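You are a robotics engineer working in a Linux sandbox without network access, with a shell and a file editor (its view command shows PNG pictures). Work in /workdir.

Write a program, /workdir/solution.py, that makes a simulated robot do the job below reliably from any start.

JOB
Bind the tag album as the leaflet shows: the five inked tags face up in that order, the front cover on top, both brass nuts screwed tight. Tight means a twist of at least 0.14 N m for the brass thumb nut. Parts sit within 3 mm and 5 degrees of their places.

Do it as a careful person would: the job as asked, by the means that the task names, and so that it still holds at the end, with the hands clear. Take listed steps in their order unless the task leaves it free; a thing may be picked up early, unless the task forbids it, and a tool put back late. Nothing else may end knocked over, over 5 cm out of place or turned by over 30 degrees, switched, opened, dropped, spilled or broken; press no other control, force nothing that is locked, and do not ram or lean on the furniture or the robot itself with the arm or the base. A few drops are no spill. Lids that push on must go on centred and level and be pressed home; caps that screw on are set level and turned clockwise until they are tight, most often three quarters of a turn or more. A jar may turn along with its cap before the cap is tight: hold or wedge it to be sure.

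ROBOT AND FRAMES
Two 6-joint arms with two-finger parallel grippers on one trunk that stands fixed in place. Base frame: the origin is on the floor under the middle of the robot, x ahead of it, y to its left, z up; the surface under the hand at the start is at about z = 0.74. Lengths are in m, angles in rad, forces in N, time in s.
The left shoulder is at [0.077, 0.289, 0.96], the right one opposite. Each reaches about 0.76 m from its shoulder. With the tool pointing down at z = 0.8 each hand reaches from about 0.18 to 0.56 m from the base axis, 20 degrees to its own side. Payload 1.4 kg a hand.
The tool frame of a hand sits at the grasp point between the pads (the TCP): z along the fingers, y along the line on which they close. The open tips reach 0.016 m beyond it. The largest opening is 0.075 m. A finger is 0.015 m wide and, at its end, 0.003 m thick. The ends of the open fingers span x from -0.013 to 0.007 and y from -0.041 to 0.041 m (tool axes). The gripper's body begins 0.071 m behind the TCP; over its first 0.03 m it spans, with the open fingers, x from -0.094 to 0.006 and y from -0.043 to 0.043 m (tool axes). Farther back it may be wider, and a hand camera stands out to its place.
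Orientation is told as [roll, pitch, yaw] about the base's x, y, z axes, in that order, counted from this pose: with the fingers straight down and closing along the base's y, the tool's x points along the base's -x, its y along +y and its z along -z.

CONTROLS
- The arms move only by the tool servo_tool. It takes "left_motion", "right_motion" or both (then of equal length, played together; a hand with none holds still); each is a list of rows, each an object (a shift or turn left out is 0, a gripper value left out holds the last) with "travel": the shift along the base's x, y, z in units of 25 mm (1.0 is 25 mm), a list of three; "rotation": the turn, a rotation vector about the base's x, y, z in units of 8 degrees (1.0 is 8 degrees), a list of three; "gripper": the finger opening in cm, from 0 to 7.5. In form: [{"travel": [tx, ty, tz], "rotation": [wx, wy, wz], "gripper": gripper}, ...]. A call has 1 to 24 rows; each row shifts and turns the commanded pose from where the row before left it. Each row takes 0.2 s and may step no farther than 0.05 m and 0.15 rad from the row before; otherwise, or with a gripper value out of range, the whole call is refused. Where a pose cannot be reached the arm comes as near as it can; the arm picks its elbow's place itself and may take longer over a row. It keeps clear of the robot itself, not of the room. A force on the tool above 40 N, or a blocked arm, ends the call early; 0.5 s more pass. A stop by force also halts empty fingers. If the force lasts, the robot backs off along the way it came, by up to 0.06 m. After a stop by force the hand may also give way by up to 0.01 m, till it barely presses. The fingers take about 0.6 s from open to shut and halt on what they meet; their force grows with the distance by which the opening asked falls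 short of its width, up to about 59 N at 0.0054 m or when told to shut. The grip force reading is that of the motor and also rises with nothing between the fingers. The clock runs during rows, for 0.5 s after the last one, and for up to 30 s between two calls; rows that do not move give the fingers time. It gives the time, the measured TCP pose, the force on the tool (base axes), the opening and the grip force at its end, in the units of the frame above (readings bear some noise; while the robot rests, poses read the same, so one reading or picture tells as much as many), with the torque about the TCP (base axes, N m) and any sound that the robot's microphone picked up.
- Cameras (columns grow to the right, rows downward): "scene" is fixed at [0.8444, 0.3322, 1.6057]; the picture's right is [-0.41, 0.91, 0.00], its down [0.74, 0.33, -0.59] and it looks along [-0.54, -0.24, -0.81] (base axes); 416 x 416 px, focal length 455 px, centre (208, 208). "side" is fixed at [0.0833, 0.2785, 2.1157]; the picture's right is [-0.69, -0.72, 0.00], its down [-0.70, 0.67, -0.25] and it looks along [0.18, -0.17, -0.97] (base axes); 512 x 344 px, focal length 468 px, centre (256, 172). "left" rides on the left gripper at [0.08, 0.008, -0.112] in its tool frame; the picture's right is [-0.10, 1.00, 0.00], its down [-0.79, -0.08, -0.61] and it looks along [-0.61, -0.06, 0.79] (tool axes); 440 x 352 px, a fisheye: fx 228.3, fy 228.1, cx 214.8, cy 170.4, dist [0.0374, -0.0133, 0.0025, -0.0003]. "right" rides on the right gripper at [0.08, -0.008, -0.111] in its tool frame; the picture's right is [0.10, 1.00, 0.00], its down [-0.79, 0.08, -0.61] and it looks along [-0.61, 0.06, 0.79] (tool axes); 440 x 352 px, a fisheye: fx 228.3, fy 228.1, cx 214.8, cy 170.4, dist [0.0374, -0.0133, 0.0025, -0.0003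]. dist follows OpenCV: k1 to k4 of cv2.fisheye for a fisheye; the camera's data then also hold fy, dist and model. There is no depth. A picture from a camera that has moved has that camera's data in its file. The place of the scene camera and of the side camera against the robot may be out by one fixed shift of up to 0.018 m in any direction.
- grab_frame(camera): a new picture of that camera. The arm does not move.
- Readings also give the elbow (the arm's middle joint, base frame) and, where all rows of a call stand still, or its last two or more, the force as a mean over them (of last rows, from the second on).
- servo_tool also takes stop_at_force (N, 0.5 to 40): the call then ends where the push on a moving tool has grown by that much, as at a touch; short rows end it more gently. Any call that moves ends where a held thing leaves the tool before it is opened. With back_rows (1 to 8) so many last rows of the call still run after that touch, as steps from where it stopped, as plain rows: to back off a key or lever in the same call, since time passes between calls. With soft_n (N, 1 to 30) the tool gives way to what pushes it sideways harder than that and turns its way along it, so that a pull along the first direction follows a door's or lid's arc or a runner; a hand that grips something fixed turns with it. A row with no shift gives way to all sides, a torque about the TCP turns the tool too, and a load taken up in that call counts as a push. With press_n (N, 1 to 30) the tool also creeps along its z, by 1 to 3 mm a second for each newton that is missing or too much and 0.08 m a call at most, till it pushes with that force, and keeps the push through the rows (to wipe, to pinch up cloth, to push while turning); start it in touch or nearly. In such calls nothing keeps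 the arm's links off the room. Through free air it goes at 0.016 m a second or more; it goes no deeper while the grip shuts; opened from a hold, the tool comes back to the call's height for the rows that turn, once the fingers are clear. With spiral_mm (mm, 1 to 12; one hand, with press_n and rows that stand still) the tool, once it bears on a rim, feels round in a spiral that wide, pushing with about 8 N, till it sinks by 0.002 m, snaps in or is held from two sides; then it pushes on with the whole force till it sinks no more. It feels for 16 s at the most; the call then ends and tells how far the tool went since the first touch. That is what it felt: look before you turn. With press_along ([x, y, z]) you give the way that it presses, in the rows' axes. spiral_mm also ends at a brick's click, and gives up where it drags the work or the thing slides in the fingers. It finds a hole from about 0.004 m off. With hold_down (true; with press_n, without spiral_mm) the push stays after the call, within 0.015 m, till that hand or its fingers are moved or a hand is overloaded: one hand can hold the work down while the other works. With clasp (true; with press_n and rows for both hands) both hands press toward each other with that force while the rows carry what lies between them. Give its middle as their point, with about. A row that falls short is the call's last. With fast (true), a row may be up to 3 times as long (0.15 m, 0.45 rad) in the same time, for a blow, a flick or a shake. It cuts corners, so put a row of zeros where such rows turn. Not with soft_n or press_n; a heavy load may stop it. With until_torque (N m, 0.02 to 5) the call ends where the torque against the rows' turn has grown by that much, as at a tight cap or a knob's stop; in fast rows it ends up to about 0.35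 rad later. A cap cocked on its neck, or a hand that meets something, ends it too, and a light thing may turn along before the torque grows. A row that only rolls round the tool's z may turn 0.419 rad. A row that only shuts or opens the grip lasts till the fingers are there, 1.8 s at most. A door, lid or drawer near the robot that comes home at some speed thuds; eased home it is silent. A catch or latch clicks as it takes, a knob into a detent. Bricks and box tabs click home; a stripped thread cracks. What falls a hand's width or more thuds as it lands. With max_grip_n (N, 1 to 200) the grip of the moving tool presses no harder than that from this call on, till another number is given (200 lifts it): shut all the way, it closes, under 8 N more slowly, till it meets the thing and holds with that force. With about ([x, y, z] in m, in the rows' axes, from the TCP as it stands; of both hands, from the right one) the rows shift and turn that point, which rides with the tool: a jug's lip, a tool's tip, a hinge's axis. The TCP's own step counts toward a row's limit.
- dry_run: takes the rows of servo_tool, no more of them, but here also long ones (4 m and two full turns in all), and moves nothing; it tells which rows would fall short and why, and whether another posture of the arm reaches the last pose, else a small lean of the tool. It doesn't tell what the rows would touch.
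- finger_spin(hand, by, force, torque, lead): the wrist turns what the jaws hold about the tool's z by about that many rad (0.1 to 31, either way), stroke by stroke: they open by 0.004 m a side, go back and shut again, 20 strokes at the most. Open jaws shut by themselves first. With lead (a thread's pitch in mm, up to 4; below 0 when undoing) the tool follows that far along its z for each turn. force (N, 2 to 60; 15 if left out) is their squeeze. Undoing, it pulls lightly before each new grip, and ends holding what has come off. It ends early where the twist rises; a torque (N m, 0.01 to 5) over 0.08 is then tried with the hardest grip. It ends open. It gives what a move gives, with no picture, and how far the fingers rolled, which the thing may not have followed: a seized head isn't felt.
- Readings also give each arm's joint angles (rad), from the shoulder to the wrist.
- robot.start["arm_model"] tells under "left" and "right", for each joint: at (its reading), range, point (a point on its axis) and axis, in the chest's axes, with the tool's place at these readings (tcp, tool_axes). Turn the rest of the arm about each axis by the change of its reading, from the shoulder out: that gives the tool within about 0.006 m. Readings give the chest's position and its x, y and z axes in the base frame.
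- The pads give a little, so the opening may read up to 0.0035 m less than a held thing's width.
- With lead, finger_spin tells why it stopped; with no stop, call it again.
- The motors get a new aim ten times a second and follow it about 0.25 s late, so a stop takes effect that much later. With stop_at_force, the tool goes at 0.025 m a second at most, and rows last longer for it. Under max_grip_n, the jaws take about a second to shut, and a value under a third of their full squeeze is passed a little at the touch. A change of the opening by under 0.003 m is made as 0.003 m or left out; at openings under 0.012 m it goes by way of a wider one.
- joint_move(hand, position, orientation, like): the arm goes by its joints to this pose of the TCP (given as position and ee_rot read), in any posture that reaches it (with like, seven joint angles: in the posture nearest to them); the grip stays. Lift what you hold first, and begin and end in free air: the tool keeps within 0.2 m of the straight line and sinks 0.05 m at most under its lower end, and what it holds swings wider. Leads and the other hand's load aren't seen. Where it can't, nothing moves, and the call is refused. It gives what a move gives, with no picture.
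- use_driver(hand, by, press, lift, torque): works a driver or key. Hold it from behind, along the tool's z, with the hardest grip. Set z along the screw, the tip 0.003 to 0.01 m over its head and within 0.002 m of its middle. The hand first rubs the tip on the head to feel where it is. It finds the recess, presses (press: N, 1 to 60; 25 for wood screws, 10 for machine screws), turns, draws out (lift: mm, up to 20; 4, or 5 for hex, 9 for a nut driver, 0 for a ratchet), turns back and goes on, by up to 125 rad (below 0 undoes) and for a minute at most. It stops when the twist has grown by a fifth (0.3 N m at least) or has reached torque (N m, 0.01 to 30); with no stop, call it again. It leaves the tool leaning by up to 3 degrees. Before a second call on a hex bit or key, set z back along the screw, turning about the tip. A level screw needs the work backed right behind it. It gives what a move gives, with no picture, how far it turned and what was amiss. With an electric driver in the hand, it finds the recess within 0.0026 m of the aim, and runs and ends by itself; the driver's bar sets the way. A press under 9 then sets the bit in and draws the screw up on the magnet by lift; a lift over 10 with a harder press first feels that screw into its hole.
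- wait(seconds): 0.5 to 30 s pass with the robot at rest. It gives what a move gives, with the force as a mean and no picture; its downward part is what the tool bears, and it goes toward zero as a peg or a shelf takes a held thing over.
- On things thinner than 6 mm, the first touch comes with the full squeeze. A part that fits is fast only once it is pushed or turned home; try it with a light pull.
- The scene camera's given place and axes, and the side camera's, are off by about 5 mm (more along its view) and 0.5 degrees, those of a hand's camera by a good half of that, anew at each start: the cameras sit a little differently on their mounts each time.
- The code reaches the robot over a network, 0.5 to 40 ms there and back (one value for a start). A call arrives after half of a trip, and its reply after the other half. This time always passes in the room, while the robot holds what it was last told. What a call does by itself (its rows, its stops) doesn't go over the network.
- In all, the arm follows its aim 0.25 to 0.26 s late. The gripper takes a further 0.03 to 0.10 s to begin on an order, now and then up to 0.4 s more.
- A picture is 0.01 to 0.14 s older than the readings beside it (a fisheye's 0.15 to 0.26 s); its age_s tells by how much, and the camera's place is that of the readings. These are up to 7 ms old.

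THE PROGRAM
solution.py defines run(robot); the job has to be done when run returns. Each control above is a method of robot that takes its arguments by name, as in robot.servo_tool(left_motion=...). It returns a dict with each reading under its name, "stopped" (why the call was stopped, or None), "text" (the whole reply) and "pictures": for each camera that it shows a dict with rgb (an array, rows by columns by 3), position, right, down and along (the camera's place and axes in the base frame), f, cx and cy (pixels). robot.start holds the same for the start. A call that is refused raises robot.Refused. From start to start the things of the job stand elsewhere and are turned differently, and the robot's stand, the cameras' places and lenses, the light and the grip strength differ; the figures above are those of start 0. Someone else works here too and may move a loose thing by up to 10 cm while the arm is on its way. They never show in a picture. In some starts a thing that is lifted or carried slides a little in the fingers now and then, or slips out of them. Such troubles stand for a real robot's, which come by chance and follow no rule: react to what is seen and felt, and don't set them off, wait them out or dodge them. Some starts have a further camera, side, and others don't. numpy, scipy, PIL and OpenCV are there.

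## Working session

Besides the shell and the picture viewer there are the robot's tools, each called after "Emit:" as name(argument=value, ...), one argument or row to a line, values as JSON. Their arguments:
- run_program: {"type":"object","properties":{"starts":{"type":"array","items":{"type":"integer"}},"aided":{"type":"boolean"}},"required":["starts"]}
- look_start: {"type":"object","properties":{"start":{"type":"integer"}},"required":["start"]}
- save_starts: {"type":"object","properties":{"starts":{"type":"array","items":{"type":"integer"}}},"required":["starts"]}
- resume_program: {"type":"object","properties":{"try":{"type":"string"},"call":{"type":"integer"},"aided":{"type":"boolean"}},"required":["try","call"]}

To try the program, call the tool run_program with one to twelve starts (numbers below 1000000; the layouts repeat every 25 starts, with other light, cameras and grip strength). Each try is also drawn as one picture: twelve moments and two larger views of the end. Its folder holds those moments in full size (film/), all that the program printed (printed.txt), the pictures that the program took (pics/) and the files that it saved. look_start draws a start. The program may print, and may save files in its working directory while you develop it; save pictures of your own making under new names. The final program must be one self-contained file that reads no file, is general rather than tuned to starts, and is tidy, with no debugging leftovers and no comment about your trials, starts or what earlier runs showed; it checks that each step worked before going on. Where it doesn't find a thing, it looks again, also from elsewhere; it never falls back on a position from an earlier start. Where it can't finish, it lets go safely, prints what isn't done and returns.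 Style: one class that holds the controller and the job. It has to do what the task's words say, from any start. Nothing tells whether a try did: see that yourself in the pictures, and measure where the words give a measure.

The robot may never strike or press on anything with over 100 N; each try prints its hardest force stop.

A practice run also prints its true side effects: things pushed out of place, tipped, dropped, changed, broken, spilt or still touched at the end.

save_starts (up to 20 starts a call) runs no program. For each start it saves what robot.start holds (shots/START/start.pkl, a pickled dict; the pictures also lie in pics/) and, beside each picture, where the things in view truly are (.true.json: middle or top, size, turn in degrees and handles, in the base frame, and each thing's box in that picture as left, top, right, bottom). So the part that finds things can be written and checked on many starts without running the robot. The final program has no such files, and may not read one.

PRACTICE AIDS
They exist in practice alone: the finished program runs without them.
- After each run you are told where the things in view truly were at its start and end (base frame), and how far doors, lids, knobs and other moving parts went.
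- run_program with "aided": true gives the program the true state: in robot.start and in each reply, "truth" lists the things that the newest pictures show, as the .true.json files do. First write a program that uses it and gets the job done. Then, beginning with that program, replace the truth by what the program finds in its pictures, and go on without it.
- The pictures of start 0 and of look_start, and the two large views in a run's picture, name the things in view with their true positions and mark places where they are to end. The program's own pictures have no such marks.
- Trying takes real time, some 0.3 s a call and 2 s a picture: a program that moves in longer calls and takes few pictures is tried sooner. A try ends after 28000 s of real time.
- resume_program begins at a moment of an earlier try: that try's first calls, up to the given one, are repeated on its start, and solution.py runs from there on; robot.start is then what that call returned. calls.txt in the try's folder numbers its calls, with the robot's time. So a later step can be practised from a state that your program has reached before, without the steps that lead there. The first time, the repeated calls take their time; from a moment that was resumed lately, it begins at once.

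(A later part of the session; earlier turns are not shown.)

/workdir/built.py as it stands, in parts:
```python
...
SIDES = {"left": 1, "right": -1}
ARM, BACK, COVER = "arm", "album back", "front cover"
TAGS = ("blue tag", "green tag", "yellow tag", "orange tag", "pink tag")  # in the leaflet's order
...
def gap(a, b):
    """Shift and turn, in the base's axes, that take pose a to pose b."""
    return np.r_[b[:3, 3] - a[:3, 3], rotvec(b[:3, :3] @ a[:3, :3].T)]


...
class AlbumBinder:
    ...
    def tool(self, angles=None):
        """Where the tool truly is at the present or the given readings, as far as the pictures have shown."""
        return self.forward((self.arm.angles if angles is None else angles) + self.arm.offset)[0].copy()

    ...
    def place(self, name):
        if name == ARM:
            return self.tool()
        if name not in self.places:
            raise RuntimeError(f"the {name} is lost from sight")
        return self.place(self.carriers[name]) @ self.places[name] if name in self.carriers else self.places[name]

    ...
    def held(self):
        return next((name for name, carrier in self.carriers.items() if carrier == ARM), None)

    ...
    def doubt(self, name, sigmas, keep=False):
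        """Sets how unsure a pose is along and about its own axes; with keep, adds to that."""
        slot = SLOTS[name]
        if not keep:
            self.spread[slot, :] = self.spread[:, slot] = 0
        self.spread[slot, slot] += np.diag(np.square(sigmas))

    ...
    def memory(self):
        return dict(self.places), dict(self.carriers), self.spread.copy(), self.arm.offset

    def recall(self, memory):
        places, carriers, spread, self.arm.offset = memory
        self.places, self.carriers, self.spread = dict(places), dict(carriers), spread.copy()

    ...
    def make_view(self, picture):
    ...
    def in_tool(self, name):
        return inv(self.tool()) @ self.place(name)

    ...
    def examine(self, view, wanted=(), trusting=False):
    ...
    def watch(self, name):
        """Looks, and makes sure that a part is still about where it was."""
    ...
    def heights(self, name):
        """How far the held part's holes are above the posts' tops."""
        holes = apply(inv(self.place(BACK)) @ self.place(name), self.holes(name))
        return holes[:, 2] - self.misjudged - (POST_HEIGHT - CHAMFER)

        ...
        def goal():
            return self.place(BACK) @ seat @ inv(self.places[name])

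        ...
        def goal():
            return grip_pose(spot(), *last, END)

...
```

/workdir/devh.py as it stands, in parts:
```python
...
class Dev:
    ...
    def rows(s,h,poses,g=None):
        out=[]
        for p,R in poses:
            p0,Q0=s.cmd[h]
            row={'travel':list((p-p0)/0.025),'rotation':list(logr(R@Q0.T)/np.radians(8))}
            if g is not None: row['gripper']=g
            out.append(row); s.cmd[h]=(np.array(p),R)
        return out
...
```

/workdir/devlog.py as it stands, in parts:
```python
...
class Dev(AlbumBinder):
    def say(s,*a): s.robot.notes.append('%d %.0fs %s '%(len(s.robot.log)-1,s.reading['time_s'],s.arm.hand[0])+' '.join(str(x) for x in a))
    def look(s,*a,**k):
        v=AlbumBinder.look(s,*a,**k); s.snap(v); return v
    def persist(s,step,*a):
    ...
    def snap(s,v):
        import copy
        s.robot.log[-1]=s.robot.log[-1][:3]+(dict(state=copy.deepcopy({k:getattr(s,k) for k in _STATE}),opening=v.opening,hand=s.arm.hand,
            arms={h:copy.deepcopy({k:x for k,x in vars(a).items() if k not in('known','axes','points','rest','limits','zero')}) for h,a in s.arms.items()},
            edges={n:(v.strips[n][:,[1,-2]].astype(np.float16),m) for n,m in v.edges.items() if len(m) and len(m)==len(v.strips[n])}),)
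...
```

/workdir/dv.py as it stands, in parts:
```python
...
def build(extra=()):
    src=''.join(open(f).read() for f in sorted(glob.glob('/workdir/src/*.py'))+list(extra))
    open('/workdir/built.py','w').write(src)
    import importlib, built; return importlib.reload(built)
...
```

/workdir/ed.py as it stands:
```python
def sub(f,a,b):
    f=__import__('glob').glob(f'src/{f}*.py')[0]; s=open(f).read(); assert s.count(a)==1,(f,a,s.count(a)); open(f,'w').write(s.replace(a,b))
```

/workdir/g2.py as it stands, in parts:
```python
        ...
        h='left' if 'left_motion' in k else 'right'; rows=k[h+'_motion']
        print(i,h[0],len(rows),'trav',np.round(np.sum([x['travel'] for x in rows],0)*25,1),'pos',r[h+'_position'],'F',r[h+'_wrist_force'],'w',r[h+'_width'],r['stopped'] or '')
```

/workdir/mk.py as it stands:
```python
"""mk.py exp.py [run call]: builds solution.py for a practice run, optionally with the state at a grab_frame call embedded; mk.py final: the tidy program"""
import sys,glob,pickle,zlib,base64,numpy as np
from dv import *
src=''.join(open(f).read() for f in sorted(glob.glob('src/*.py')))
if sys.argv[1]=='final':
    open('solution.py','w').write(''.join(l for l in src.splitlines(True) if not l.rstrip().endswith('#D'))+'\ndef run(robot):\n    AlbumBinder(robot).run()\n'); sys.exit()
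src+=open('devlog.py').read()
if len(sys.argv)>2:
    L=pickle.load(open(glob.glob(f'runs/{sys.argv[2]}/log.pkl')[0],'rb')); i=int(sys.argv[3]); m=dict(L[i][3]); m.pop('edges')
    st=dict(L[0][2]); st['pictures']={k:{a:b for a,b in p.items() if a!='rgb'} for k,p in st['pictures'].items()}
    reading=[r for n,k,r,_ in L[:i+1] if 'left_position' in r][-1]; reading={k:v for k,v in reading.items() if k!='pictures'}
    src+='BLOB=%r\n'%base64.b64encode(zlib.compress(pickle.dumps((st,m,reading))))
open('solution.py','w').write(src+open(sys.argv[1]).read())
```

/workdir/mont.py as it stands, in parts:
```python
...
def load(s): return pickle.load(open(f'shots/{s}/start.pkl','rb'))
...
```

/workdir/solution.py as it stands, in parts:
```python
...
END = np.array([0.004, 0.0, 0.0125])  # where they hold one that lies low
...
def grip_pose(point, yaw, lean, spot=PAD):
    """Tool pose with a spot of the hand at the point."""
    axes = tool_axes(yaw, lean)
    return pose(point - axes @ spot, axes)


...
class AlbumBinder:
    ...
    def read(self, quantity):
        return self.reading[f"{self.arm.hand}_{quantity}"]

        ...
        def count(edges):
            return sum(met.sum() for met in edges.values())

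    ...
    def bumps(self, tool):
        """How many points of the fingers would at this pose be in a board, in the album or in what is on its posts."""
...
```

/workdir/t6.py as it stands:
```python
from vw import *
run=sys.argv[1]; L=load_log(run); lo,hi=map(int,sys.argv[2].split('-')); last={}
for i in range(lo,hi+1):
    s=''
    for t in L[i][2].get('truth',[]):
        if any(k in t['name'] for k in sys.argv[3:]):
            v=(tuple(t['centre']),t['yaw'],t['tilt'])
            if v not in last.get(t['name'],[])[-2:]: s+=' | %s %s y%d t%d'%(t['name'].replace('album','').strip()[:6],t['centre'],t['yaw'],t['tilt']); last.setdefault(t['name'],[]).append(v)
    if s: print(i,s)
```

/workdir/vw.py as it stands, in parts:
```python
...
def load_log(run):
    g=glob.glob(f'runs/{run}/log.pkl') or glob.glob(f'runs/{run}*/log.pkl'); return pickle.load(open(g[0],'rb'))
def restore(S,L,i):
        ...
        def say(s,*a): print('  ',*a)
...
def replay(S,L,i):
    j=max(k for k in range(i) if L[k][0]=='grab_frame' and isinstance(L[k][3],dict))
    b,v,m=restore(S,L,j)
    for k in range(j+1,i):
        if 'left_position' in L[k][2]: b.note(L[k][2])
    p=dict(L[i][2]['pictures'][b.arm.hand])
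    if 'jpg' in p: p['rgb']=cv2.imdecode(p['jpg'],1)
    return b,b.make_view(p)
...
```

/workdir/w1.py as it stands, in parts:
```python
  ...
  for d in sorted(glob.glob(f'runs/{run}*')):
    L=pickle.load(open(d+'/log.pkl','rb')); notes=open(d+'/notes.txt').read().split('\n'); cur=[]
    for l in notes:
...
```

View /workdir/v/a.png

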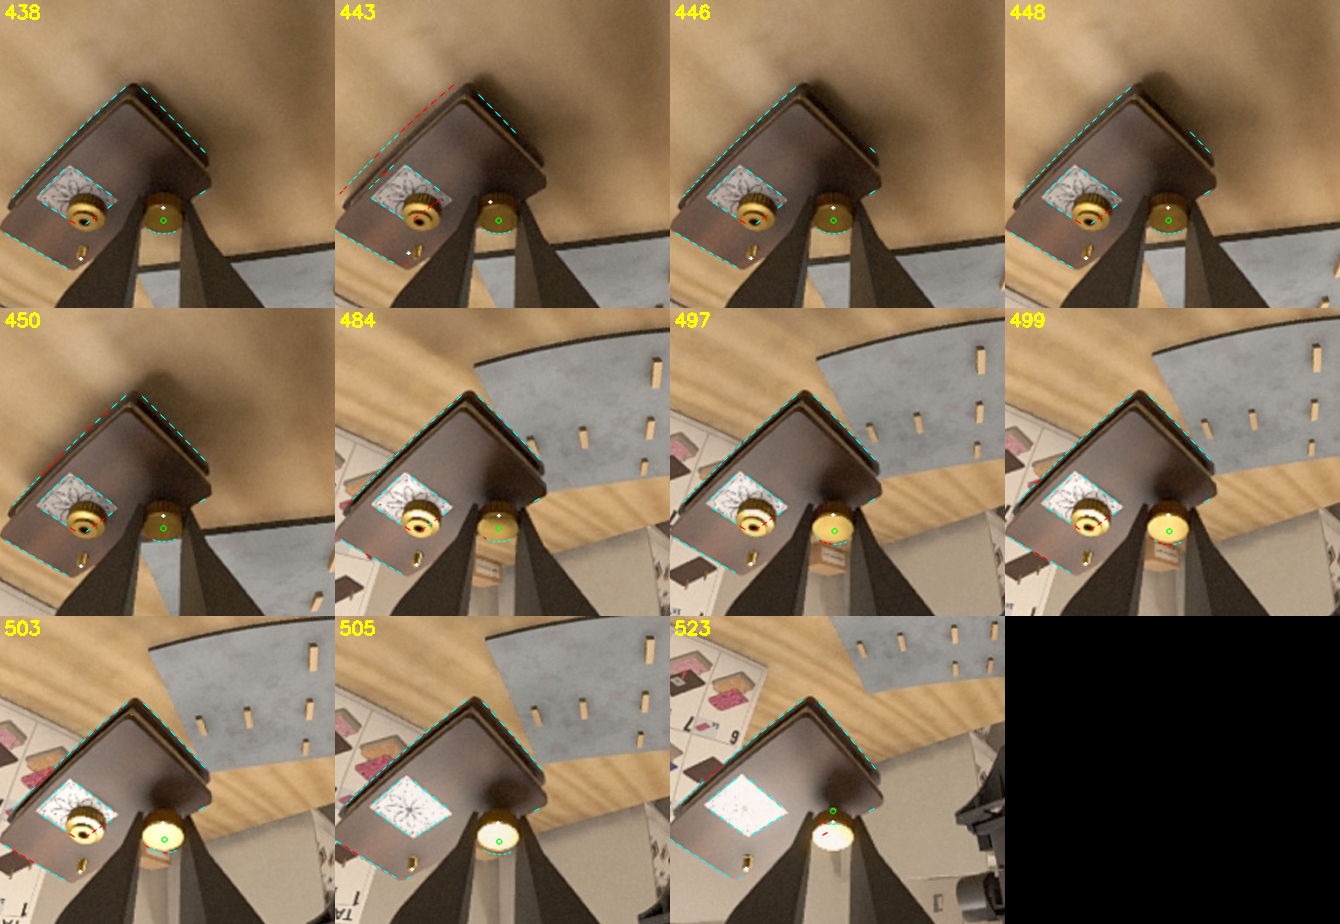

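```bash
cd /workdir && export OMP_NUM_THREADS=1 && cat > w12.py <<'E'
from vw import *; import os
S=build(); rows=[]
for d in sorted(glob.glob('runs/03[6-9]_*')+glob.glob('runs/04[015678]_*')):
    if not os.path.exists(d+'/log.pkl'): continue
    pulls=[l.split() for l in open(d+'/notes.txt') if ' pull ' in l]
    if not pulls: continue
    L=pickle.load(open(d+'/log.pkl','rb'))
    for w in pulls:
        i=int(w[0]); j=max(k for k in range(i) if L[k][0]=='grab_frame' and isinstance(L[k][3],dict))
        try: b0,_,_=restore(S,L,j); b,v=replay(S,L,i); b.say=lambda *a:None; n=b0.held(); before=b0.heights(n)[0]; hang=b0.in_tool(S.BACK)
        except Exception as e: continue
        Z=lambda k:[t['centre'][2] for t in L[k][2].get('truth',[]) if t['name']=='album back']
        rise=(Z(i) or Z(i-1) or [np.nan])[0]-.755
        level=b.memory(); out=[]
        for g in (b.place(S.BACK),b.tool()@hang):
            b.places[S.BACK]=g; b.doubt(S.BACK,[0.002,0.002,0.004,0.06,0.06,0.03],keep=True); b.examine(v,trusting=True)
            out+=[int(v.edges[S.BACK].sum()+v.edges[S.COVER].sum()),round(1000*(b.heights(n)[0]-before),1)]; b.recall(level)
        rows.append((d[5:],i,float(w[-1]),round(rise*1000),*out))
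pickle.dump(rows,open('w12.pkl','wb'))
on=[r for r in rows if r[3]>=1]; off=[r for r in rows if r[3]<1]
pick=lambda r:r[5] if r[4]>r[6] else r[7]
print(len(on),len(off),len(rows))
for nm,R in(('on',on),('off',off)):
    for k,f in(('logged',lambda r:r[2]),('A',lambda r:r[5]),('B',lambda r:r[7]),('pick',pick)): print(nm,k,np.round(np.percentile([f(r) for r in R],[0,5,50,95,100]),1))
for r in rows:
    if abs(r[5]-r[7])>1.5 or (r[3]>=1)!=(pick(r)<3) or (r[2]<3)!=(r[3]>=1): print(r)
E
python w12.py 2>&1 | tail -30
```

```text
59 40 99
on logged [-5.4 -1.2  0.1  1.1  5.5]
on A [-5.7 -0.8  0.1  1.2  5.5]
on B [-2.4 -0.7  0.1  1.1  1.9]
on pick [-2.4 -0.7  0.1  0.8  1.9]
off logged [ 4.9  5.7  7.3  9.3 10.8]
off A [ 4.9  5.7  7.3  9.4 10.8]
off B [ 4.9  5.7  7.3  9.4 10.8]
off pick [ 4.9  5.7  7.3  9.4 10.8]
('041_start16', 356, -3.3, 10, 25, np.float64(-5.7), 45, np.float64(-0.1))
('048_start16', 443, 5.5, 8, 31, np.float64(5.5), 42, np.float64(0.1))
```

```bash
cd /workdir && export OMP_NUM_THREADS=1 && python - <<'E'
from ed import sub
sub('40','''        """Pulls lightly on the held nut; the album's end comes up with a nut that is on its post."""
        low, before = self.arm.angles, self.heights(name)[0]
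''','''        """Pulls lightly on the held nut; the album comes up with a nut that is on its post.

        The album is fitted both as still lying and as hanging from the nut, and the better fit decides.
        """
        low, before, hanging = self.arm.angles, self.heights(name)[0], self.in_tool(BACK)
''')
sub('40','''        level = self.memory()
        self.doubt(BACK, [0.002, 0.002, 0.004, 0.06, 0.06, 0.03], keep=True)
        self.look(trusting=True)
        gain = self.heights(name)[0] - before
        self.say("pull", round(before * 1000, 1), round(gain * 1000, 1))  #D
        self.recall(level)
        return gain < 0.003
''','''        view, lying, fits = self.take_picture(), self.memory(), []
        for guess in (self.place(BACK), self.tool() @ hanging):
            self.places[BACK] = guess
            self.doubt(BACK, [0.002, 0.002, 0.004, 0.06, 0.06, 0.03], keep=True)
            self.examine(view, trusting=True)
            fits.append((view.edges[BACK].sum() + view.edges[COVER].sum(), self.heights(name)[0] - before))
            self.recall(lying)
        self.say("pull", round(before * 1000, 1), np.array(fits) * [1, 1000], round(max(fits)[1] * 1000, 1))  #D
        return max(fits)[1] < 0.003
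''')
sub('20','''    def look(self, *wanted, trusting=False):
        """Takes a picture, updates what is tracked and searches it for the wanted parts that are not.

        With trusting, nothing is dropped for want of edges.
        """
        view = self.make_view(self.robot.grab_frame(camera=self.arm.hand)["pictures"][self.arm.hand])
        self.examine(view, wanted, trusting)
        return view

    def examine(self, view, wanted=(), trusting=False):
''','''    def take_picture(self):
        return self.make_view(self.robot.grab_frame(camera=self.arm.hand)["pictures"][self.arm.hand])

    def look(self, *wanted, trusting=False):
        view = self.take_picture()
        self.examine(view, wanted, trusting)
        return view

    def examine(self, view, wanted=(), trusting=False):
        """Updates what is tracked from a picture, and searches it for the wanted parts that are not.

        With trusting, nothing is dropped for want of edges.
        """
''')
sub('40','''        start = self.tool()
        for attempt in range(tries):
            self.watch(name)
            if np.linalg.norm(gap(start, goal())[:3]) > 0.03:
''','''        start = self.arm.angles
        for attempt in range(tries):
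            self.watch(name)
            if np.linalg.norm(gap(self.tool(start), goal())[:3]) > 0.03:
''')
sub('40','np.array(fits) * [1, 1000]','(np.array(fits) * [1, 1000]).ravel()')
E
grep -h "settle" runs/04[015678]_*/notes.txt | awk '$5==0' | sed 's/.*\[//; s/\]//' | awk '{d=sqrt($1*$1+$2*$2+$3*$3); print d}' | sort -n | awk '{a[NR]=$1} END{print NR, a[int(NR*.5)], a[int(NR*.99)], a[NR-5], a[NR-2], a[NR-1], a[NR]}'
python vw.py 048_start20 320,336,360,382,494-502 -b 100,20,340,220 -s 1.4 -c 4; python t6.py 048_start20 292-502 nut | cut -c1-150 | head
```

```text
1680 2.35372 12.1897 17.7048 20.7704 21.2796 26.5827
292  | brass  [0.374, -0.008, 0.746] y165 t0 | brass  [0.437, -0.155, 0.754] y123 t0
329  | brass  [0.437, -0.155, 0.754] y122 t0
330  | brass  [0.374, -0.008, 0.746] y165 t0
365  | brass  [0.438, -0.155, 0.754] y122 t0
377  | brass  [0.438, -0.154, 0.754] y122 t0
378  | brass  [0.374, -0.008, 0.746] y165 t0
381  | brass  [0.439, -0.154, 0.754] y122 t0
468  | brass  [0.44, -0.153, 0.754] y122 t0
469  | brass  [0.374, -0.008, 0.746] y165 t0
502  | brass  [0.374, -0.009, 0.746] y165 t0 | brass  [0.44, -0.153, 0.754] y122 t0
```

View /workdir/v/a.png

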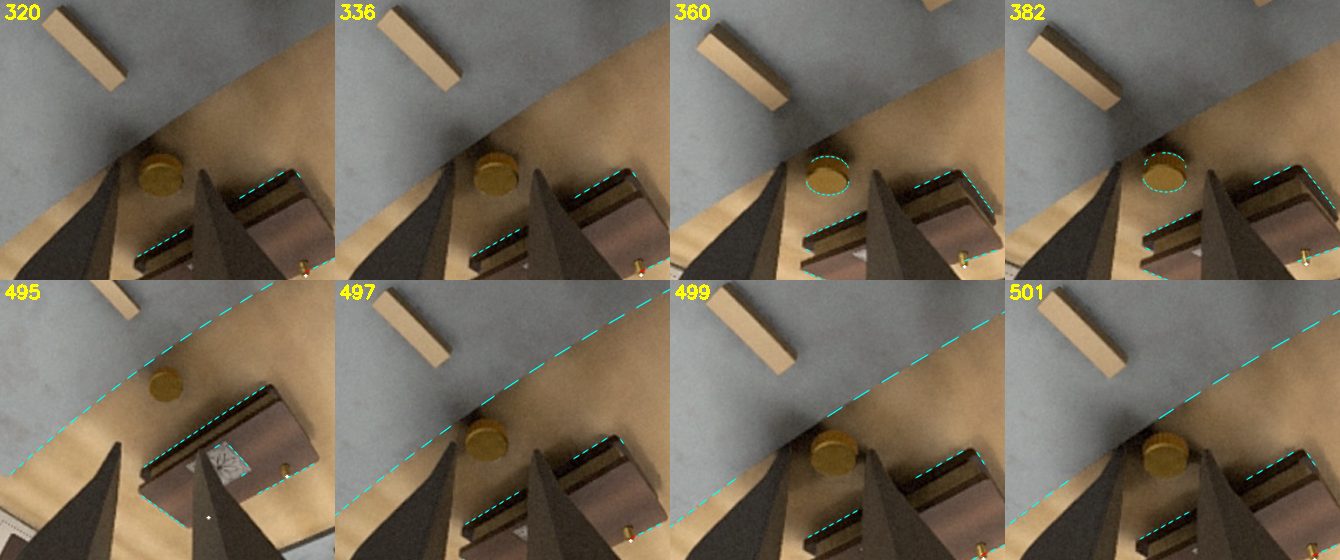

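```bash
cd /workdir && export OMP_NUM_THREADS=1 && python - <<'E'
s=open('devlog.py').read()
s=s.replace("""    def look(s,*a,**k):
        v=AlbumBinder.look(s,*a,**k); s.snap(v); return v""","""    def examine(s,v,*a,**k):
        AlbumBinder.examine(s,v,*a,**k); s.snap(v)""")
open('devlog.py','w').write(s)
E
python mk.py exp25.py && python -c "import ast;ast.parse(open('solution.py').read())"
```

```text
(no output)
```

Emit:
run_program(
  starts=[10,21,22,23,24,25,26,27],
  aided=true,
)

```text
start 10: the program ran to its end; ended at 1587 s after 1117 calls; force stops 1, the hardest at 40 N; side effects: none; picture: runs/049_start10/film.png
truly, at the start (base frame, m): album back middle [0.338, 0.039, 0.755], turned 64.0 degrees; blue album tag middle [0.35, 0.258, 0.757], turned -86.0 degrees; green album tag middle [0.487, 0.269, 0.757], turned -86.0 degrees; yellow album tag middle [0.356, 0.172, 0.757], turned -86.0 degrees; orange album tag middle [0.343, 0.344, 0.757], turned -86.0 degrees; pink album tag middle [0.358, -0.155, 0.757], turned -87.0 degrees; album front cover middle [0.363, -0.241, 0.758], turned -87.0 degrees; brass thumb nut middle [0.485, -0.159, 0.754], turned -46.0 degrees; brass thumb nut middle [0.474, -0.225, 0.754], turned 93.0 degrees; album tag board middle [0.411, 0.263, 0.748], turned -86.0 degrees; album cover board middle [0.425, -0.238, 0.748], turned -87.0 degrees; album leaflet middle [0.689, 0.007, 0.873], turned -93.0 degrees
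truly, at the end (base frame, m): album back middle [0.355, -0.04, 0.755], turned -166.0 degrees; blue album tag middle [0.354, -0.04, 0.747], turned -166.0 degrees; green album tag middle [0.355, -0.04, 0.749], turned -166.0 degrees; yellow album tag middle [0.355, -0.04, 0.752], turned -166.0 degrees; orange album tag middle [0.355, -0.04, 0.754], turned -166.0 degrees; pink album tag middle [0.355, -0.04, 0.756], turned -166.0 degrees; album front cover middle [0.355, -0.04, 0.76], turned -166.0 degrees; brass thumb nut middle [0.364, -0.003, 0.769], turned 35.0 degrees; brass thumb nut middle [0.38, -0.065, 0.769], turned 69.0 degrees; album cover board middle [0.424, -0.239, 0.748], turned -87.0 degrees; album tag board middle [0.411, 0.263, 0.748], turned -86.0 degrees
Mishap: dropped first nut.
Mishap: dropped second nut.
Mishap: the right arm stopped early (stopped in row 7 (right hand): the force on the tool passed its limit at 40 N (the readings are from after the stop); the commanded pose is now the measured one).
Mishap: the second nut does not go onto the posts.
The album is bound and both nuts are tight.
calls 1118 pictures 468 cpu 55

start 21: the program ran to its end; ended at 1495 s after 1007 calls; force stops 0; side effects: none; picture: runs/049_start21/film.png
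truly, at the start (base frame, m): album back middle [0.39, 0.081, 0.755], turned 31.0 degrees; blue album tag middle [0.406, 0.329, 0.757], turned -103.0 degrees; green album tag middle [0.541, 0.299, 0.757], turned -103.0 degrees; yellow album tag middle [0.388, 0.245, 0.757], turned -103.0 degrees; orange album tag middle [0.425, 0.413, 0.757], turned -103.0 degrees; pink album tag middle [0.419, -0.094, 0.757], turned -93.0 degrees; album front cover middle [0.415, -0.18, 0.758], turned -93.0 degrees; brass thumb nut middle [0.531, -0.105, 0.754], turned 87.0 degrees; brass thumb nut middle [0.545, -0.168, 0.754], turned 119.0 degrees; album tag board middle [0.467, 0.316, 0.748], turned -103.0 degrees; album cover board middle [0.477, -0.182, 0.748], turned -93.0 degrees
truly, at the end (base frame, m): album back middle [0.394, 0.034, 0.755], turned -112.0 degrees; blue album tag middle [0.394, 0.034, 0.747], turned -111.0 degrees; green album tag middle [0.394, 0.034, 0.749], turned -111.0 degrees; yellow album tag middle [0.394, 0.034, 0.752], turned -111.0 degrees; orange album tag middle [0.394, 0.034, 0.754], turned -111.0 degrees; pink album tag middle [0.394, 0.034, 0.757], turned -111.0 degrees; album front cover middle [0.394, 0.034, 0.76], turned -111.0 degrees; brass thumb nut middle [0.429, 0.039, 0.769], turned 30.0 degrees; brass thumb nut middle [0.369, 0.063, 0.769], turned 148.0 degrees; album tag board middle [0.467, 0.316, 0.748], turned -103.0 degrees; album cover board middle [0.476, -0.185, 0.748], turned -92.0 degrees
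Mishap: the first nut is not where it was.
Mishap: the first nut is not where it was.
Mishap: dropped first nut.
Mishap: dropped second nut.
The album is bound and both nuts are tight.
calls 1008 pictures 424 cpu 48

start 22: the program ran to its end; ended at 1647 s after 1114 calls; force stops 0; side effects: none; picture: runs/049_start22/film.png
truly, at the start (base frame, m): album back middle [0.52, 0.007, 0.755], turned 87.0 degrees; blue album tag middle [0.419, 0.263, 0.757], turned -88.0 degrees; green album tag middle [0.556, 0.267, 0.757], turned -88.0 degrees; yellow album tag middle [0.421, 0.177, 0.757], turned -88.0 degrees; orange album tag middle [0.416, 0.349, 0.757], turned -88.0 degrees; pink album tag middle [0.395, -0.147, 0.757], turned -85.0 degrees; album front cover middle [0.402, -0.232, 0.758], turned -85.0 degrees; brass thumb nut middle [0.496, -0.148, 0.754], turned -101.0 degrees; brass thumb nut middle [0.513, -0.213, 0.754], turned 95.0 degrees; album tag board middle [0.481, 0.265, 0.748], turned -88.0 degrees; album cover board middle [0.464, -0.227, 0.748], turned -85.0 degrees
truly, at the end (base frame, m): album back middle [0.366, -0.018, 0.755], turned -139.0 degrees; blue album tag middle [0.367, -0.018, 0.747], turned -139.0 degrees; green album tag middle [0.367, -0.018, 0.749], turned -139.0 degrees; yellow album tag middle [0.366, -0.018, 0.752], turned -139.0 degrees; orange album tag middle [0.366, -0.018, 0.754], turned -139.0 degrees; pink album tag middle [0.366, -0.017, 0.757], turned -139.0 degrees; album front cover middle [0.367, -0.018, 0.76], turned -139.0 degrees; brass thumb nut middle [0.4, -0.029, 0.769], turned -40.0 degrees; brass thumb nut middle [0.358, 0.02, 0.769], turned 132.0 degrees; album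 cover board middle [0.464, -0.227, 0.748], turned -85.0 degrees; album tag board middle [0.481, 0.265, 0.748], turned -88.0 degrees
Mishap: dropped first nut.
Mishap: dropped second nut.
Mishap: the fallen nut is not where it was.
The album is bound and both nuts are tight.
calls 1115 pictures 462 cpu 54

start 23: the program ran to its end; ended at 1496 s after 1021 calls; force stops 0; side effects: none; picture: runs/049_start23/film.png
truly, at the start (base frame, m): album back middle [0.323, -0.036, 0.755], turned 180.0 degrees; blue album tag middle [0.31, 0.243, 0.757], turned -100.0 degrees; green album tag middle [0.446, 0.219, 0.757], turned -100.0 degrees; yellow album tag middle [0.295, 0.158, 0.757], turned -100.0 degrees; orange album tag middle [0.325, 0.328, 0.757], turned -100.0 degrees; pink album tag middle [0.308, -0.186, 0.757], turned -96.0 degrees; album front cover middle [0.298, -0.272, 0.758], turned -96.0 degrees; brass thumb nut middle [0.418, -0.204, 0.754], turned 84.0 degrees; brass thumb nut middle [0.411, -0.274, 0.754], turned 84.0 degrees; album tag board middle [0.371, 0.232, 0.748], turned -100.0 degrees; album cover board middle [0.36, -0.278, 0.748], turned -96.0 degrees; album leaflet middle [0.689, 0.047, 0.873], turned -98.0 degrees
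truly, at the end (base frame, m): album back middle [0.358, -0.03, 0.755], turned -130.0 degrees; blue album tag middle [0.358, -0.03, 0.747], turned -129.0 degrees; green album tag middle [0.357, -0.03, 0.749], turned -129.0 degrees; yellow album tag middle [0.358, -0.03, 0.752], turned -129.0 degrees; orange album tag middle [0.358, -0.029, 0.754], turned -130.0 degrees; pink album tag middle [0.358, -0.029, 0.757], turned -130.0 degrees; album front cover middle [0.358, -0.029, 0.76], turned -130.0 degrees; brass thumb nut middle [0.343, 0.006, 0.769], turned 36.0 degrees; brass thumb nut middle [0.393, -0.035, 0.769], turned -58.0 degrees; album cover board middle [0.36, -0.278, 0.748], turned -96.0 degrees; album tag board middle [0.371, 0.232, 0.748], turned -100.0 degrees
Mishap: the right arm stopped early (stopped in row 5 (right hand): the held thing left the tool; the commanded pose is now the measured one).
Mishap: dropped first nut.
Mishap: the fallen nut is out of reach.
Mishap: dropped second nut.
Mishap: the hand does not come to rest at the second nut.
The album is bound and both nuts are tight.
calls 1022 pictures 429 cpu 60

start 24: the program ran to its end; ended at 1688 s after 1156 calls; force stops 1, the hardest at 40 N; side effects: none; picture: runs/049_start24/film.png
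truly, at the start (base frame, m): album back middle [0.438, 0.072, 0.755], turned -42.0 degrees; blue album tag middle [0.448, 0.354, 0.757], turned -91.0 degrees; green album tag middle [0.586, 0.352, 0.757], turned -91.0 degrees; yellow album tag middle [0.447, 0.268, 0.757], turned -91.0 degrees; orange album tag middle [0.45, 0.44, 0.757], turned -91.0 degrees; pink album tag middle [0.441, -0.067, 0.757], turned -87.0 degrees; album front cover middle [0.445, -0.153, 0.758], turned -87.0 degrees; brass thumb nut middle [0.553, -0.067, 0.754], turned 93.0 degrees; brass thumb nut middle [0.557, -0.137, 0.754], turned 93.0 degrees; album tag board middle [0.51, 0.353, 0.748], turned -91.0 degrees; album cover board middle [0.507, -0.15, 0.748], turned -87.0 degrees
truly, at the end (base frame, m): album back middle [0.41, 0.073, 0.755], turned -113.0 degrees; blue album tag middle [0.41, 0.073, 0.747], turned -113.0 degrees; green album tag middle [0.411, 0.073, 0.749], turned -112.0 degrees; yellow album tag middle [0.41, 0.073, 0.752], turned -113.0 degrees; orange album tag middle [0.41, 0.073, 0.754], turned -113.0 degrees; pink album tag middle [0.41, 0.073, 0.757], turned -113.0 degrees; album front cover middle [0.41, 0.073, 0.76], turned -113.0 degrees; brass thumb nut middle [0.445, 0.078, 0.769], turned 143.0 degrees; brass thumb nut middle [0.386, 0.102, 0.769], turned -82.0 degrees; album tag board middle [0.51, 0.353, 0.748], turned -91.0 degrees; album cover board middle [0.507, -0.15, 0.748], turned -87.0 degrees
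Mishap: dropped first nut.
Mishap: the left arm stopped early (stopped in row 2 (left hand): the force on the tool passed its limit at 40 N (the readings are from after the stop); the commanded pose is now the measured one).
Mishap: dropped second nut.
The album is bound and both nuts are tight.
calls 1157 pictures 481 cpu 57

start 25: the program ran to its end; ended at 1518 s after 1015 calls; force stops 0; side effects: none; picture: runs/049_start25/film.png
truly, at the start (base frame, m): album back middle [0.459, -0.012, 0.755], turned 113.0 degrees; blue album tag middle [0.346, 0.252, 0.757], turned -86.0 degrees; green album tag middle [0.483, 0.263, 0.757], turned -86.0 degrees; yellow album tag middle [0.352, 0.167, 0.757], turned -86.0 degrees; orange album tag middle [0.339, 0.338, 0.757], turned -86.0 degrees; pink album tag middle [0.363, -0.149, 0.757], turned -101.0 degrees; album front cover middle [0.347, -0.234, 0.758], turned -101.0 degrees; brass thumb nut middle [0.49, -0.189, 0.754], turned 150.0 degrees; brass thumb nut middle [0.458, -0.246, 0.754], turned 79.0 degrees; album tag board middle [0.407, 0.257, 0.748], turned -86.0 degrees; album cover board middle [0.407, -0.246, 0.748], turned -101.0 degrees; album leaflet middle [0.725, 0.075, 0.873], turned -94.0 degrees
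truly, at the end (base frame, m): album back middle [0.375, -0.031, 0.755], turned -155.0 degrees; blue album tag middle [0.375, -0.032, 0.747], turned -154.0 degrees; green album tag middle [0.375, -0.031, 0.749], turned -154.0 degrees; yellow album tag middle [0.375, -0.031, 0.752], turned -155.0 degrees; orange album tag middle [0.374, -0.031, 0.754], turned -154.0 degrees; pink album tag middle [0.375, -0.031, 0.757], turned -154.0 degrees; album front cover middle [0.375, -0.031, 0.76], turned -154.0 degrees; brass thumb nut middle [0.377, 0.007, 0.769], turned -28.0 degrees; brass thumb nut middle [0.404, -0.051, 0.769], turned -153.0 degrees; album tag board middle [0.407, 0.257, 0.748], turned -86.0 degrees; album cover board middle [0.407, -0.246, 0.748], turned -101.0 degrees
Mishap: dropped first nut.
Mishap: dropped second nut.
The album is bound and both nuts are tight.
calls 1016 pictures 420 cpu 49

start 26: the program ran to its end; ended at 1230 s after 827 calls; force stops 0; side effects: none; picture: runs/049_start26/film.png
truly, at the start (base frame, m): album back middle [0.489, 0.073, 0.755], turned -8.0 degrees; blue album tag middle [0.488, 0.315, 0.757], turned -90.0 degrees; green album tag middle [0.626, 0.315, 0.757], turned -90.0 degrees; yellow album tag middle [0.488, 0.229, 0.757], turned -90.0 degrees; orange album tag middle [0.488, 0.401, 0.757], turned -90.0 degrees; pink album tag middle [0.491, -0.118, 0.757], turned -79.0 degrees; album front cover middle [0.508, -0.202, 0.758], turned -79.0 degrees; brass thumb nut middle [0.602, -0.102, 0.754], turned 101.0 degrees; brass thumb nut middle [0.616, -0.171, 0.754], turned 101.0 degrees; album tag board middle [0.55, 0.315, 0.748], turned -90.0 degrees
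truly, at the end (base frame, m): album back middle [0.408, 0.065, 0.755], turned -133.0 degrees; blue album tag middle [0.408, 0.065, 0.747], turned -132.0 degrees; green album tag middle [0.408, 0.065, 0.749], turned -132.0 degrees; yellow album tag middle [0.409, 0.065, 0.752], turned -133.0 degrees; orange album tag middle [0.409, 0.065, 0.754], turned -133.0 degrees; pink album tag middle [0.409, 0.065, 0.757], turned -133.0 degrees; album front cover middle [0.408, 0.065, 0.76], turned -133.0 degrees; brass thumb nut middle [0.396, 0.101, 0.769], turned 55.0 degrees; brass thumb nut middle [0.442, 0.058, 0.769], turned 69.0 degrees; album tag board middle [0.55, 0.315, 0.748], turned -90.0 degrees; album cover board middle [0.569, -0.19, 0.748], turned -79.0 degrees
Mishap: dropped first nut.
Mishap: the right arm stopped early (stopped in row 2 (right hand): the held thing left the tool; the commanded pose is now the measured one).
The album is bound and both nuts are tight.
calls 828 pictures 351 cpu 42

start 27: the program ran to its end; ended at 1632 s after 1100 calls; force stops 0; side effects: none; picture: runs/049_start27/film.png
truly, at the start (base frame, m): album back middle [0.394, 0.023, 0.755], turned -46.0 degrees; blue album tag middle [0.36, 0.294, 0.757], turned -103.0 degrees; green album tag middle [0.495, 0.263, 0.757], turned -103.0 degrees; yellow album tag middle [0.341, 0.21, 0.757], turned -103.0 degrees; orange album tag middle [0.379, 0.378, 0.757], turned -103.0 degrees; pink album tag middle [0.359, -0.132, 0.757], turned -97.0 degrees; album front cover middle [0.348, -0.217, 0.758], turned -97.0 degrees; brass thumb nut middle [0.469, -0.152, 0.754], turned 83.0 degrees; brass thumb nut middle [0.46, -0.222, 0.754], turned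 83.0 degrees; album cover board middle [0.41, -0.225, 0.748], turned -97.0 degrees; album tag board middle [0.421, 0.28, 0.748], turned -103.0 degrees; album leaflet middle [0.714, 0.013, 0.873], turned -90.0 degrees
truly, at the end (base frame, m): album back middle [0.355, -0.012, 0.755], turned -146.0 degrees; blue album tag middle [0.355, -0.012, 0.747], turned -146.0 degrees; green album tag middle [0.355, -0.012, 0.749], turned -146.0 degrees; yellow album tag middle [0.355, -0.012, 0.752], turned -146.0 degrees; orange album tag middle [0.355, -0.012, 0.754], turned -146.0 degrees; pink album tag middle [0.355, -0.012, 0.757], turned -146.0 degrees; album front cover middle [0.355, -0.012, 0.76], turned -146.0 degrees; brass thumb nut middle [0.351, 0.026, 0.769], turned 94.0 degrees; brass thumb nut middle [0.387, -0.027, 0.769], turned -5.0 degrees; album tag board middle [0.421, 0.28, 0.748], turned -103.0 degrees; album cover board middle [0.41, -0.225, 0.748], turned -97.0 degrees
Mishap: dropped first nut.
Mishap: dropped second nut.
The album is bound and both nuts are tight.
calls 1101 pictures 451 cpu 53
```

```bash
cd /workdir && export OMP_NUM_THREADS=1; for s in 10 24; do grep -v " try \|signs\|refit\| turn \|== screw" runs/049_start$s/notes.txt | grep -B12 -A6 "passed its limit" | cut -c1-130 | head -22; echo; done
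```

```text
696 938s r spot 6 7 0.65 [447.6 -81.8 772.1] True
698 941s r spot 6 6 0.64 [460.1 -79.5 749.5] True
701 948s r spot 6 0 0.85 [457.6 -80.9 749.5] True
703 951s r spot 0 0 1.05 [459.2 -80.4 747.3] True
703 951s r rests 0 [0, -42, -42, -32, -24, -18, -21, -28, -30, -12, -13, -20, -32, -40, -45, -34, -24, -25, -29, -31, -31, -22, -2
704 952s r tip -0.12 0.15 -1.57 0.15 0
706 954s r spot 0 9 0.9 [458.4 -80.6 747.3] True
708 956s r spot 0 9 0.9 [459.4 -81.  747.3] True
710 958s r spot 9 9 0.97 [457.2 -82.2 749.5] True
710 958s r settle 0 12.17 [  6.    3.  -17.   11.5 -27.   -1.3]
712 961s r spot 9 9 0.99 [457.  -81.5 749.5] True
712 961s r settle 1 11.67 [  5.7   3.  -16.3   9.9 -23.5 -12.7]
713 ! servo_tool stopped in row 7 (right hand): the force on the tool passed its limit at 40 N (the readings are from after the st
713 963s r MISHAP the right arm stopped early (stopped in row 7 (right hand): the force on the tool passed its limit at 40 N (the 
720 972s r spot 0 0 0.98 [457.3 -81.4 747.3] True
722 975s r spot 0 0 0.89 [457.3 -81.4 747.3] True
724 978s r spot 0 0 0.92 [457.4 -80.7 747.3] True
727 985s r spot 0 0 1.11 [455.8 -80.7 747.3] True
729 988s r spot 0 0 1.11 [456.7 -81.1 747.3] True
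729 988s r rests 0 [0, -45, -116, -111, -114, -105, -101, -97, -93, -86, -87, -88, -100, -109, -114, -104, -105, -94, -94, -88, -8

335 395s l spot 3 2 1.39 [368.6  95.1 749.5] True
335 395s l settle 3 8.41 [ -0.5   0.6 -12.5  33.3 -16.5   2.4]
337 397s l spot 2 2 1.41 [368.   95.8 749.5] True
337 397s l settle 4 8.46 [ -1.1   1.3 -12.6  30.4 -15.5   1.7]
339 399s l spot 2 2 1.41 [368.   95.8 749.5] True
339 399s l settle 5 8.54 [ -1.1   1.2 -12.7  24.2 -14.8   2.1]
341 401s l spot 2 2 1.41 [368.   95.8 749.5] True
341 401s l settle 6 8.59 [ -1.2   1.2 -12.8  21.  -16.9   4. ]
343 403s l spot 3 3 1.38 [361.1 108.8 749.5] True
343 403s l settle 7 14.34 [ -7.7  19.9  -5.4  54.7 -41.8  23.3]
345 406s l spot 2 25 1.41 [367.2 101.5 749.5] True
345 406s l settle 8 6.94 [  0.  -10.   -1.3 -64.4  39.   35.6]
346 ! servo_tool stopped in row 2 (left hand): the force on the tool passed its limit at 40 N (the readings are from after the sto
346 407s l MISHAP the left arm stopped early (stopped in row 2 (left hand): the force on the tool passed its limit at 40 N (the re
353 418s l spot 2 2 0.71 [371.4  97.2 749.5] True
355 422s l spot 25 25 0.89 [371.4  97.2 749.5] True
358 426s l spot 25 25 0.93 [372.   97.6 749.5] True
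361 434s l spot 25 0 0.84 [371.3  96.7 749.5] True
363 436s l spot 25 4 0.73 [372.2  98.1 749.5] True
363 436s l rests 25 [-41, -98, -12, -22, -27, -50, -71, -81, -87, -74, -61, -39, -24, -15, -20, -38, -52, -63, -81, -91, -92, -79,
```

```bash
cd /workdir && export OMP_NUM_THREADS=1 && cat > w13.py <<'E'
from vw import *; import os,re
rows=[]
for d in sorted(glob.glob('runs/04[0156789]_*')):
    if not os.path.exists(d+'/log.pkl'): continue
    L=pickle.load(open(d+'/log.pkl','rb'))
    for l in open(d+'/notes.txt'):
        w=l.split()
        if len(w)>4 and w[3]=='settle':
            i=int(w[0]); h='left' if w[2]=='l' else 'right'; r=[L[k][2] for k in range(i,i-4,-1) if h+'_wrist_force' in L[k][2] and L[k][0]!='grab_frame'][0]
            g=[float(x) for x in l[l.index('[')+1:l.index(']')].split()]
            rows.append((d[5:],i,int(w[4]),float(w[5]),g[2],r[h+'_wrist_force'][2],np.linalg.norm(r[h+'_wrist_force'])))
A=np.array([r[2:] for r in rows]); pickle.dump(rows,open('w13.pkl','wb'))
print(len(A)); ok=A[:,1]<1+.07*A[:,0]
print('accepted: fz',np.percentile(A[ok,3],[0,1,50,99,99.9,100]),'|f|',np.percentile(A[ok,4],[50,99,99.9,100]))
print('all: fz',np.percentile(A[:,3],[0,1,50,90,95,99,100]))
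from itertools import groupby
for k,g in groupby(enumerate(rows),key=lambda x:(x[1][0],x[0]-x[1][2])):
    g=[x[1] for x in g]
    if max(x[6] for x in g)>12: print(k[0],g[0][1],'OK' if g[-1][3]<1+.07*g[-1][2] else 'no','dz',[round(x[4]) for x in g][:8],'f',[round(x[6]) for x in g][:12])
E
python w13.py | tail -32
```

```text
5440
accepted: fz [-2.1  -1.5  -0.2   2.5   6.45  8.8 ] |f| [1.14 4.16 7.01 9.96]
all: fz [-3.   -1.7  -0.1   3.2   5.61 12.86 21.1 ]
040_start2 424 no dz [-15, -15, -15, -15, -15, -15, -15, -13] f [11, 10, 11, 13, 13, 15, 15, 15, 16, 18, 19, 18]
040_start2 612 no dz [-21, -21, -21, -20, -20, -20, -20, -20] f [12, 13, 13, 14, 14, 16, 15, 15, 16, 16, 17, 16]
040_start22 629 no dz [-4, -4, -3, -2, -4, -4, -4, -4] f [6, 7, 8, 7, 7, 8, 10, 10, 9, 10, 10, 10]
040_start8 436 no dz [-8, -8, -8, -8, -1, -1, -1, -1] f [10, 11, 12, 13, 9, 5, 5, 5, 9, 6, 10, 10]
046_start10 529 no dz [-17, -17, -17, -17, -16, -16, -16, -16] f [8, 11, 13, 13, 13, 15, 14, 17, 18, 18, 18, 20]
047_start10 642 no dz [-14, -14, -12, -12, -12, -12, -12, -12] f [10, 13, 15, 14, 13, 17, 16, 19, 18, 19, 18, 21]
047_start12 769 no dz [-16, -16, -16, -16, -16, -16] f [10, 9, 10, 11, 12, 13]
047_start15 444 no dz [-14, -14, -11, -11, -11, -11, -11, -11] f [12, 14, 15, 17, 17, 18, 20, 21, 20, 22, 23, 24]
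048_start16 347 OK dz [-17, -17, -17, -17, -16, -17, -16, 1] f [7, 8, 10, 13, 14, 13, 15, 7, 4, 4, 2]
048_start20 360 no dz [-6, -6, -6, -6, -6, -6, -6, -6] f [6, 9, 10, 11, 13, 12, 15, 14, 14, 16, 14, 16]
048_start20 453 no dz [-7, -7, -7, -7, -7, -7, -7, -7] f [6, 6, 5, 7, 9, 9, 10, 11, 11, 11, 12, 13]
049_start24 329 no dz [-12, -13, -13, -12, -13, -13, -13, -5] f [13, 14, 15, 17, 19, 21, 20, 15, 3]
```

```bash
cd /workdir && export OMP_NUM_THREADS=1 && python - <<'E'
from ed import sub
sub('40','''            if miss < 1 + 0.07 * attempt:
                return
''','''            if miss < 1 + 0.07 * attempt:
                return
            if miss > 3 and np.linalg.norm(self.read("wrist_force")) > 12:
                raise RuntimeError(f"something is in the hand's way at the {name}")
''')
sub('40','''            return rank + self.bumps(grip_pose(centre, yaw + twist, lean, END)) + 0.1 * roll
''','''            variety = self.dice.uniform(0, 0.3 * self.mishaps)
            return rank + self.bumps(grip_pose(centre, yaw + twist, lean, END)) + 0.1 * roll + variety
''')
E
rm -rf src_v12; cp -r src src_v12; python mk.py final; awk 'length>120' solution.py; wc -l solution.py; grep -n "say\|#D" solution.py; python - <<'E'
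import ast,re
s=open('/workdir/solution.py').read(); t=ast.parse(s)
names=[n.name for n in ast.walk(t) if isinstance(n,ast.FunctionDef)]+[x.id for n in t.body if isinstance(n,ast.Assign) for y in n.targets for x in ast.walk(y) if isinstance(x,ast.Name)]+[a.asname or a.name for n in t.body if isinstance(n,(ast.Import,ast.ImportFrom)) for a in n.names]
print([n for n in names if len(re.findall(r'\b'+n+r'\b',s))<2])
for f in ast.walk(t):
    if isinstance(f,ast.FunctionDef):
        st={n.id for n in ast.walk(f) if isinstance(n,ast.Name) and isinstance(n.ctx,ast.Store)}|{a.arg for a in f.args.args}; ld={n.id for n in ast.walk(f) if isinstance(n,ast.Name) and isinstance(n.ctx,ast.Load)}
        if st-ld-{'_','self'}: print(f.name,st-ld)
E
grep -n -A3 "^class\|^def run" solution.py; grep -c "" solution.py; grep -n -B1 -A1 '^$' solution.py | grep -c x; python - <<'E'
import re
s=open('/workdir/solution.py').read()
for m in re.finditer(r'[^\n]\n    # -----',s): print('no blank before section', s[:m.start()].count('\n'))
for m in re.finditer(r'\n\n\n+    ',s): print('double blank', s[:m.start()].count('\n'))
E
```

```text
1625 solution.py
1040:        sizes say how exactly the tool has to stand.
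['__init__']
lower {'attempt'}
214:class AlbumBinder:
215-    def __init__(self, robot):
216-        self.robot = robot
217-        self.reading = robot.start
--
1624:def run(robot):
1625-    AlbumBinder(robot).run()
1625
34
```

```bash
cd /workdir && export OMP_NUM_THREADS=1 && python - <<'E'
from ed import sub
sub('40','''        for attempt in range(12):
            before = self.heights(name)''','''        for _ in range(12):
            before = self.heights(name)''')
sub('40','self.say("lower", attempt,','self.say("lower", _,')
E
python mk.py final; python -c "import ast;ast.parse(open('solution.py').read())"; cp solution.py final_v2.py; rm -rf src_v12; cp -r src src_v12
```

```text
(no output)
```

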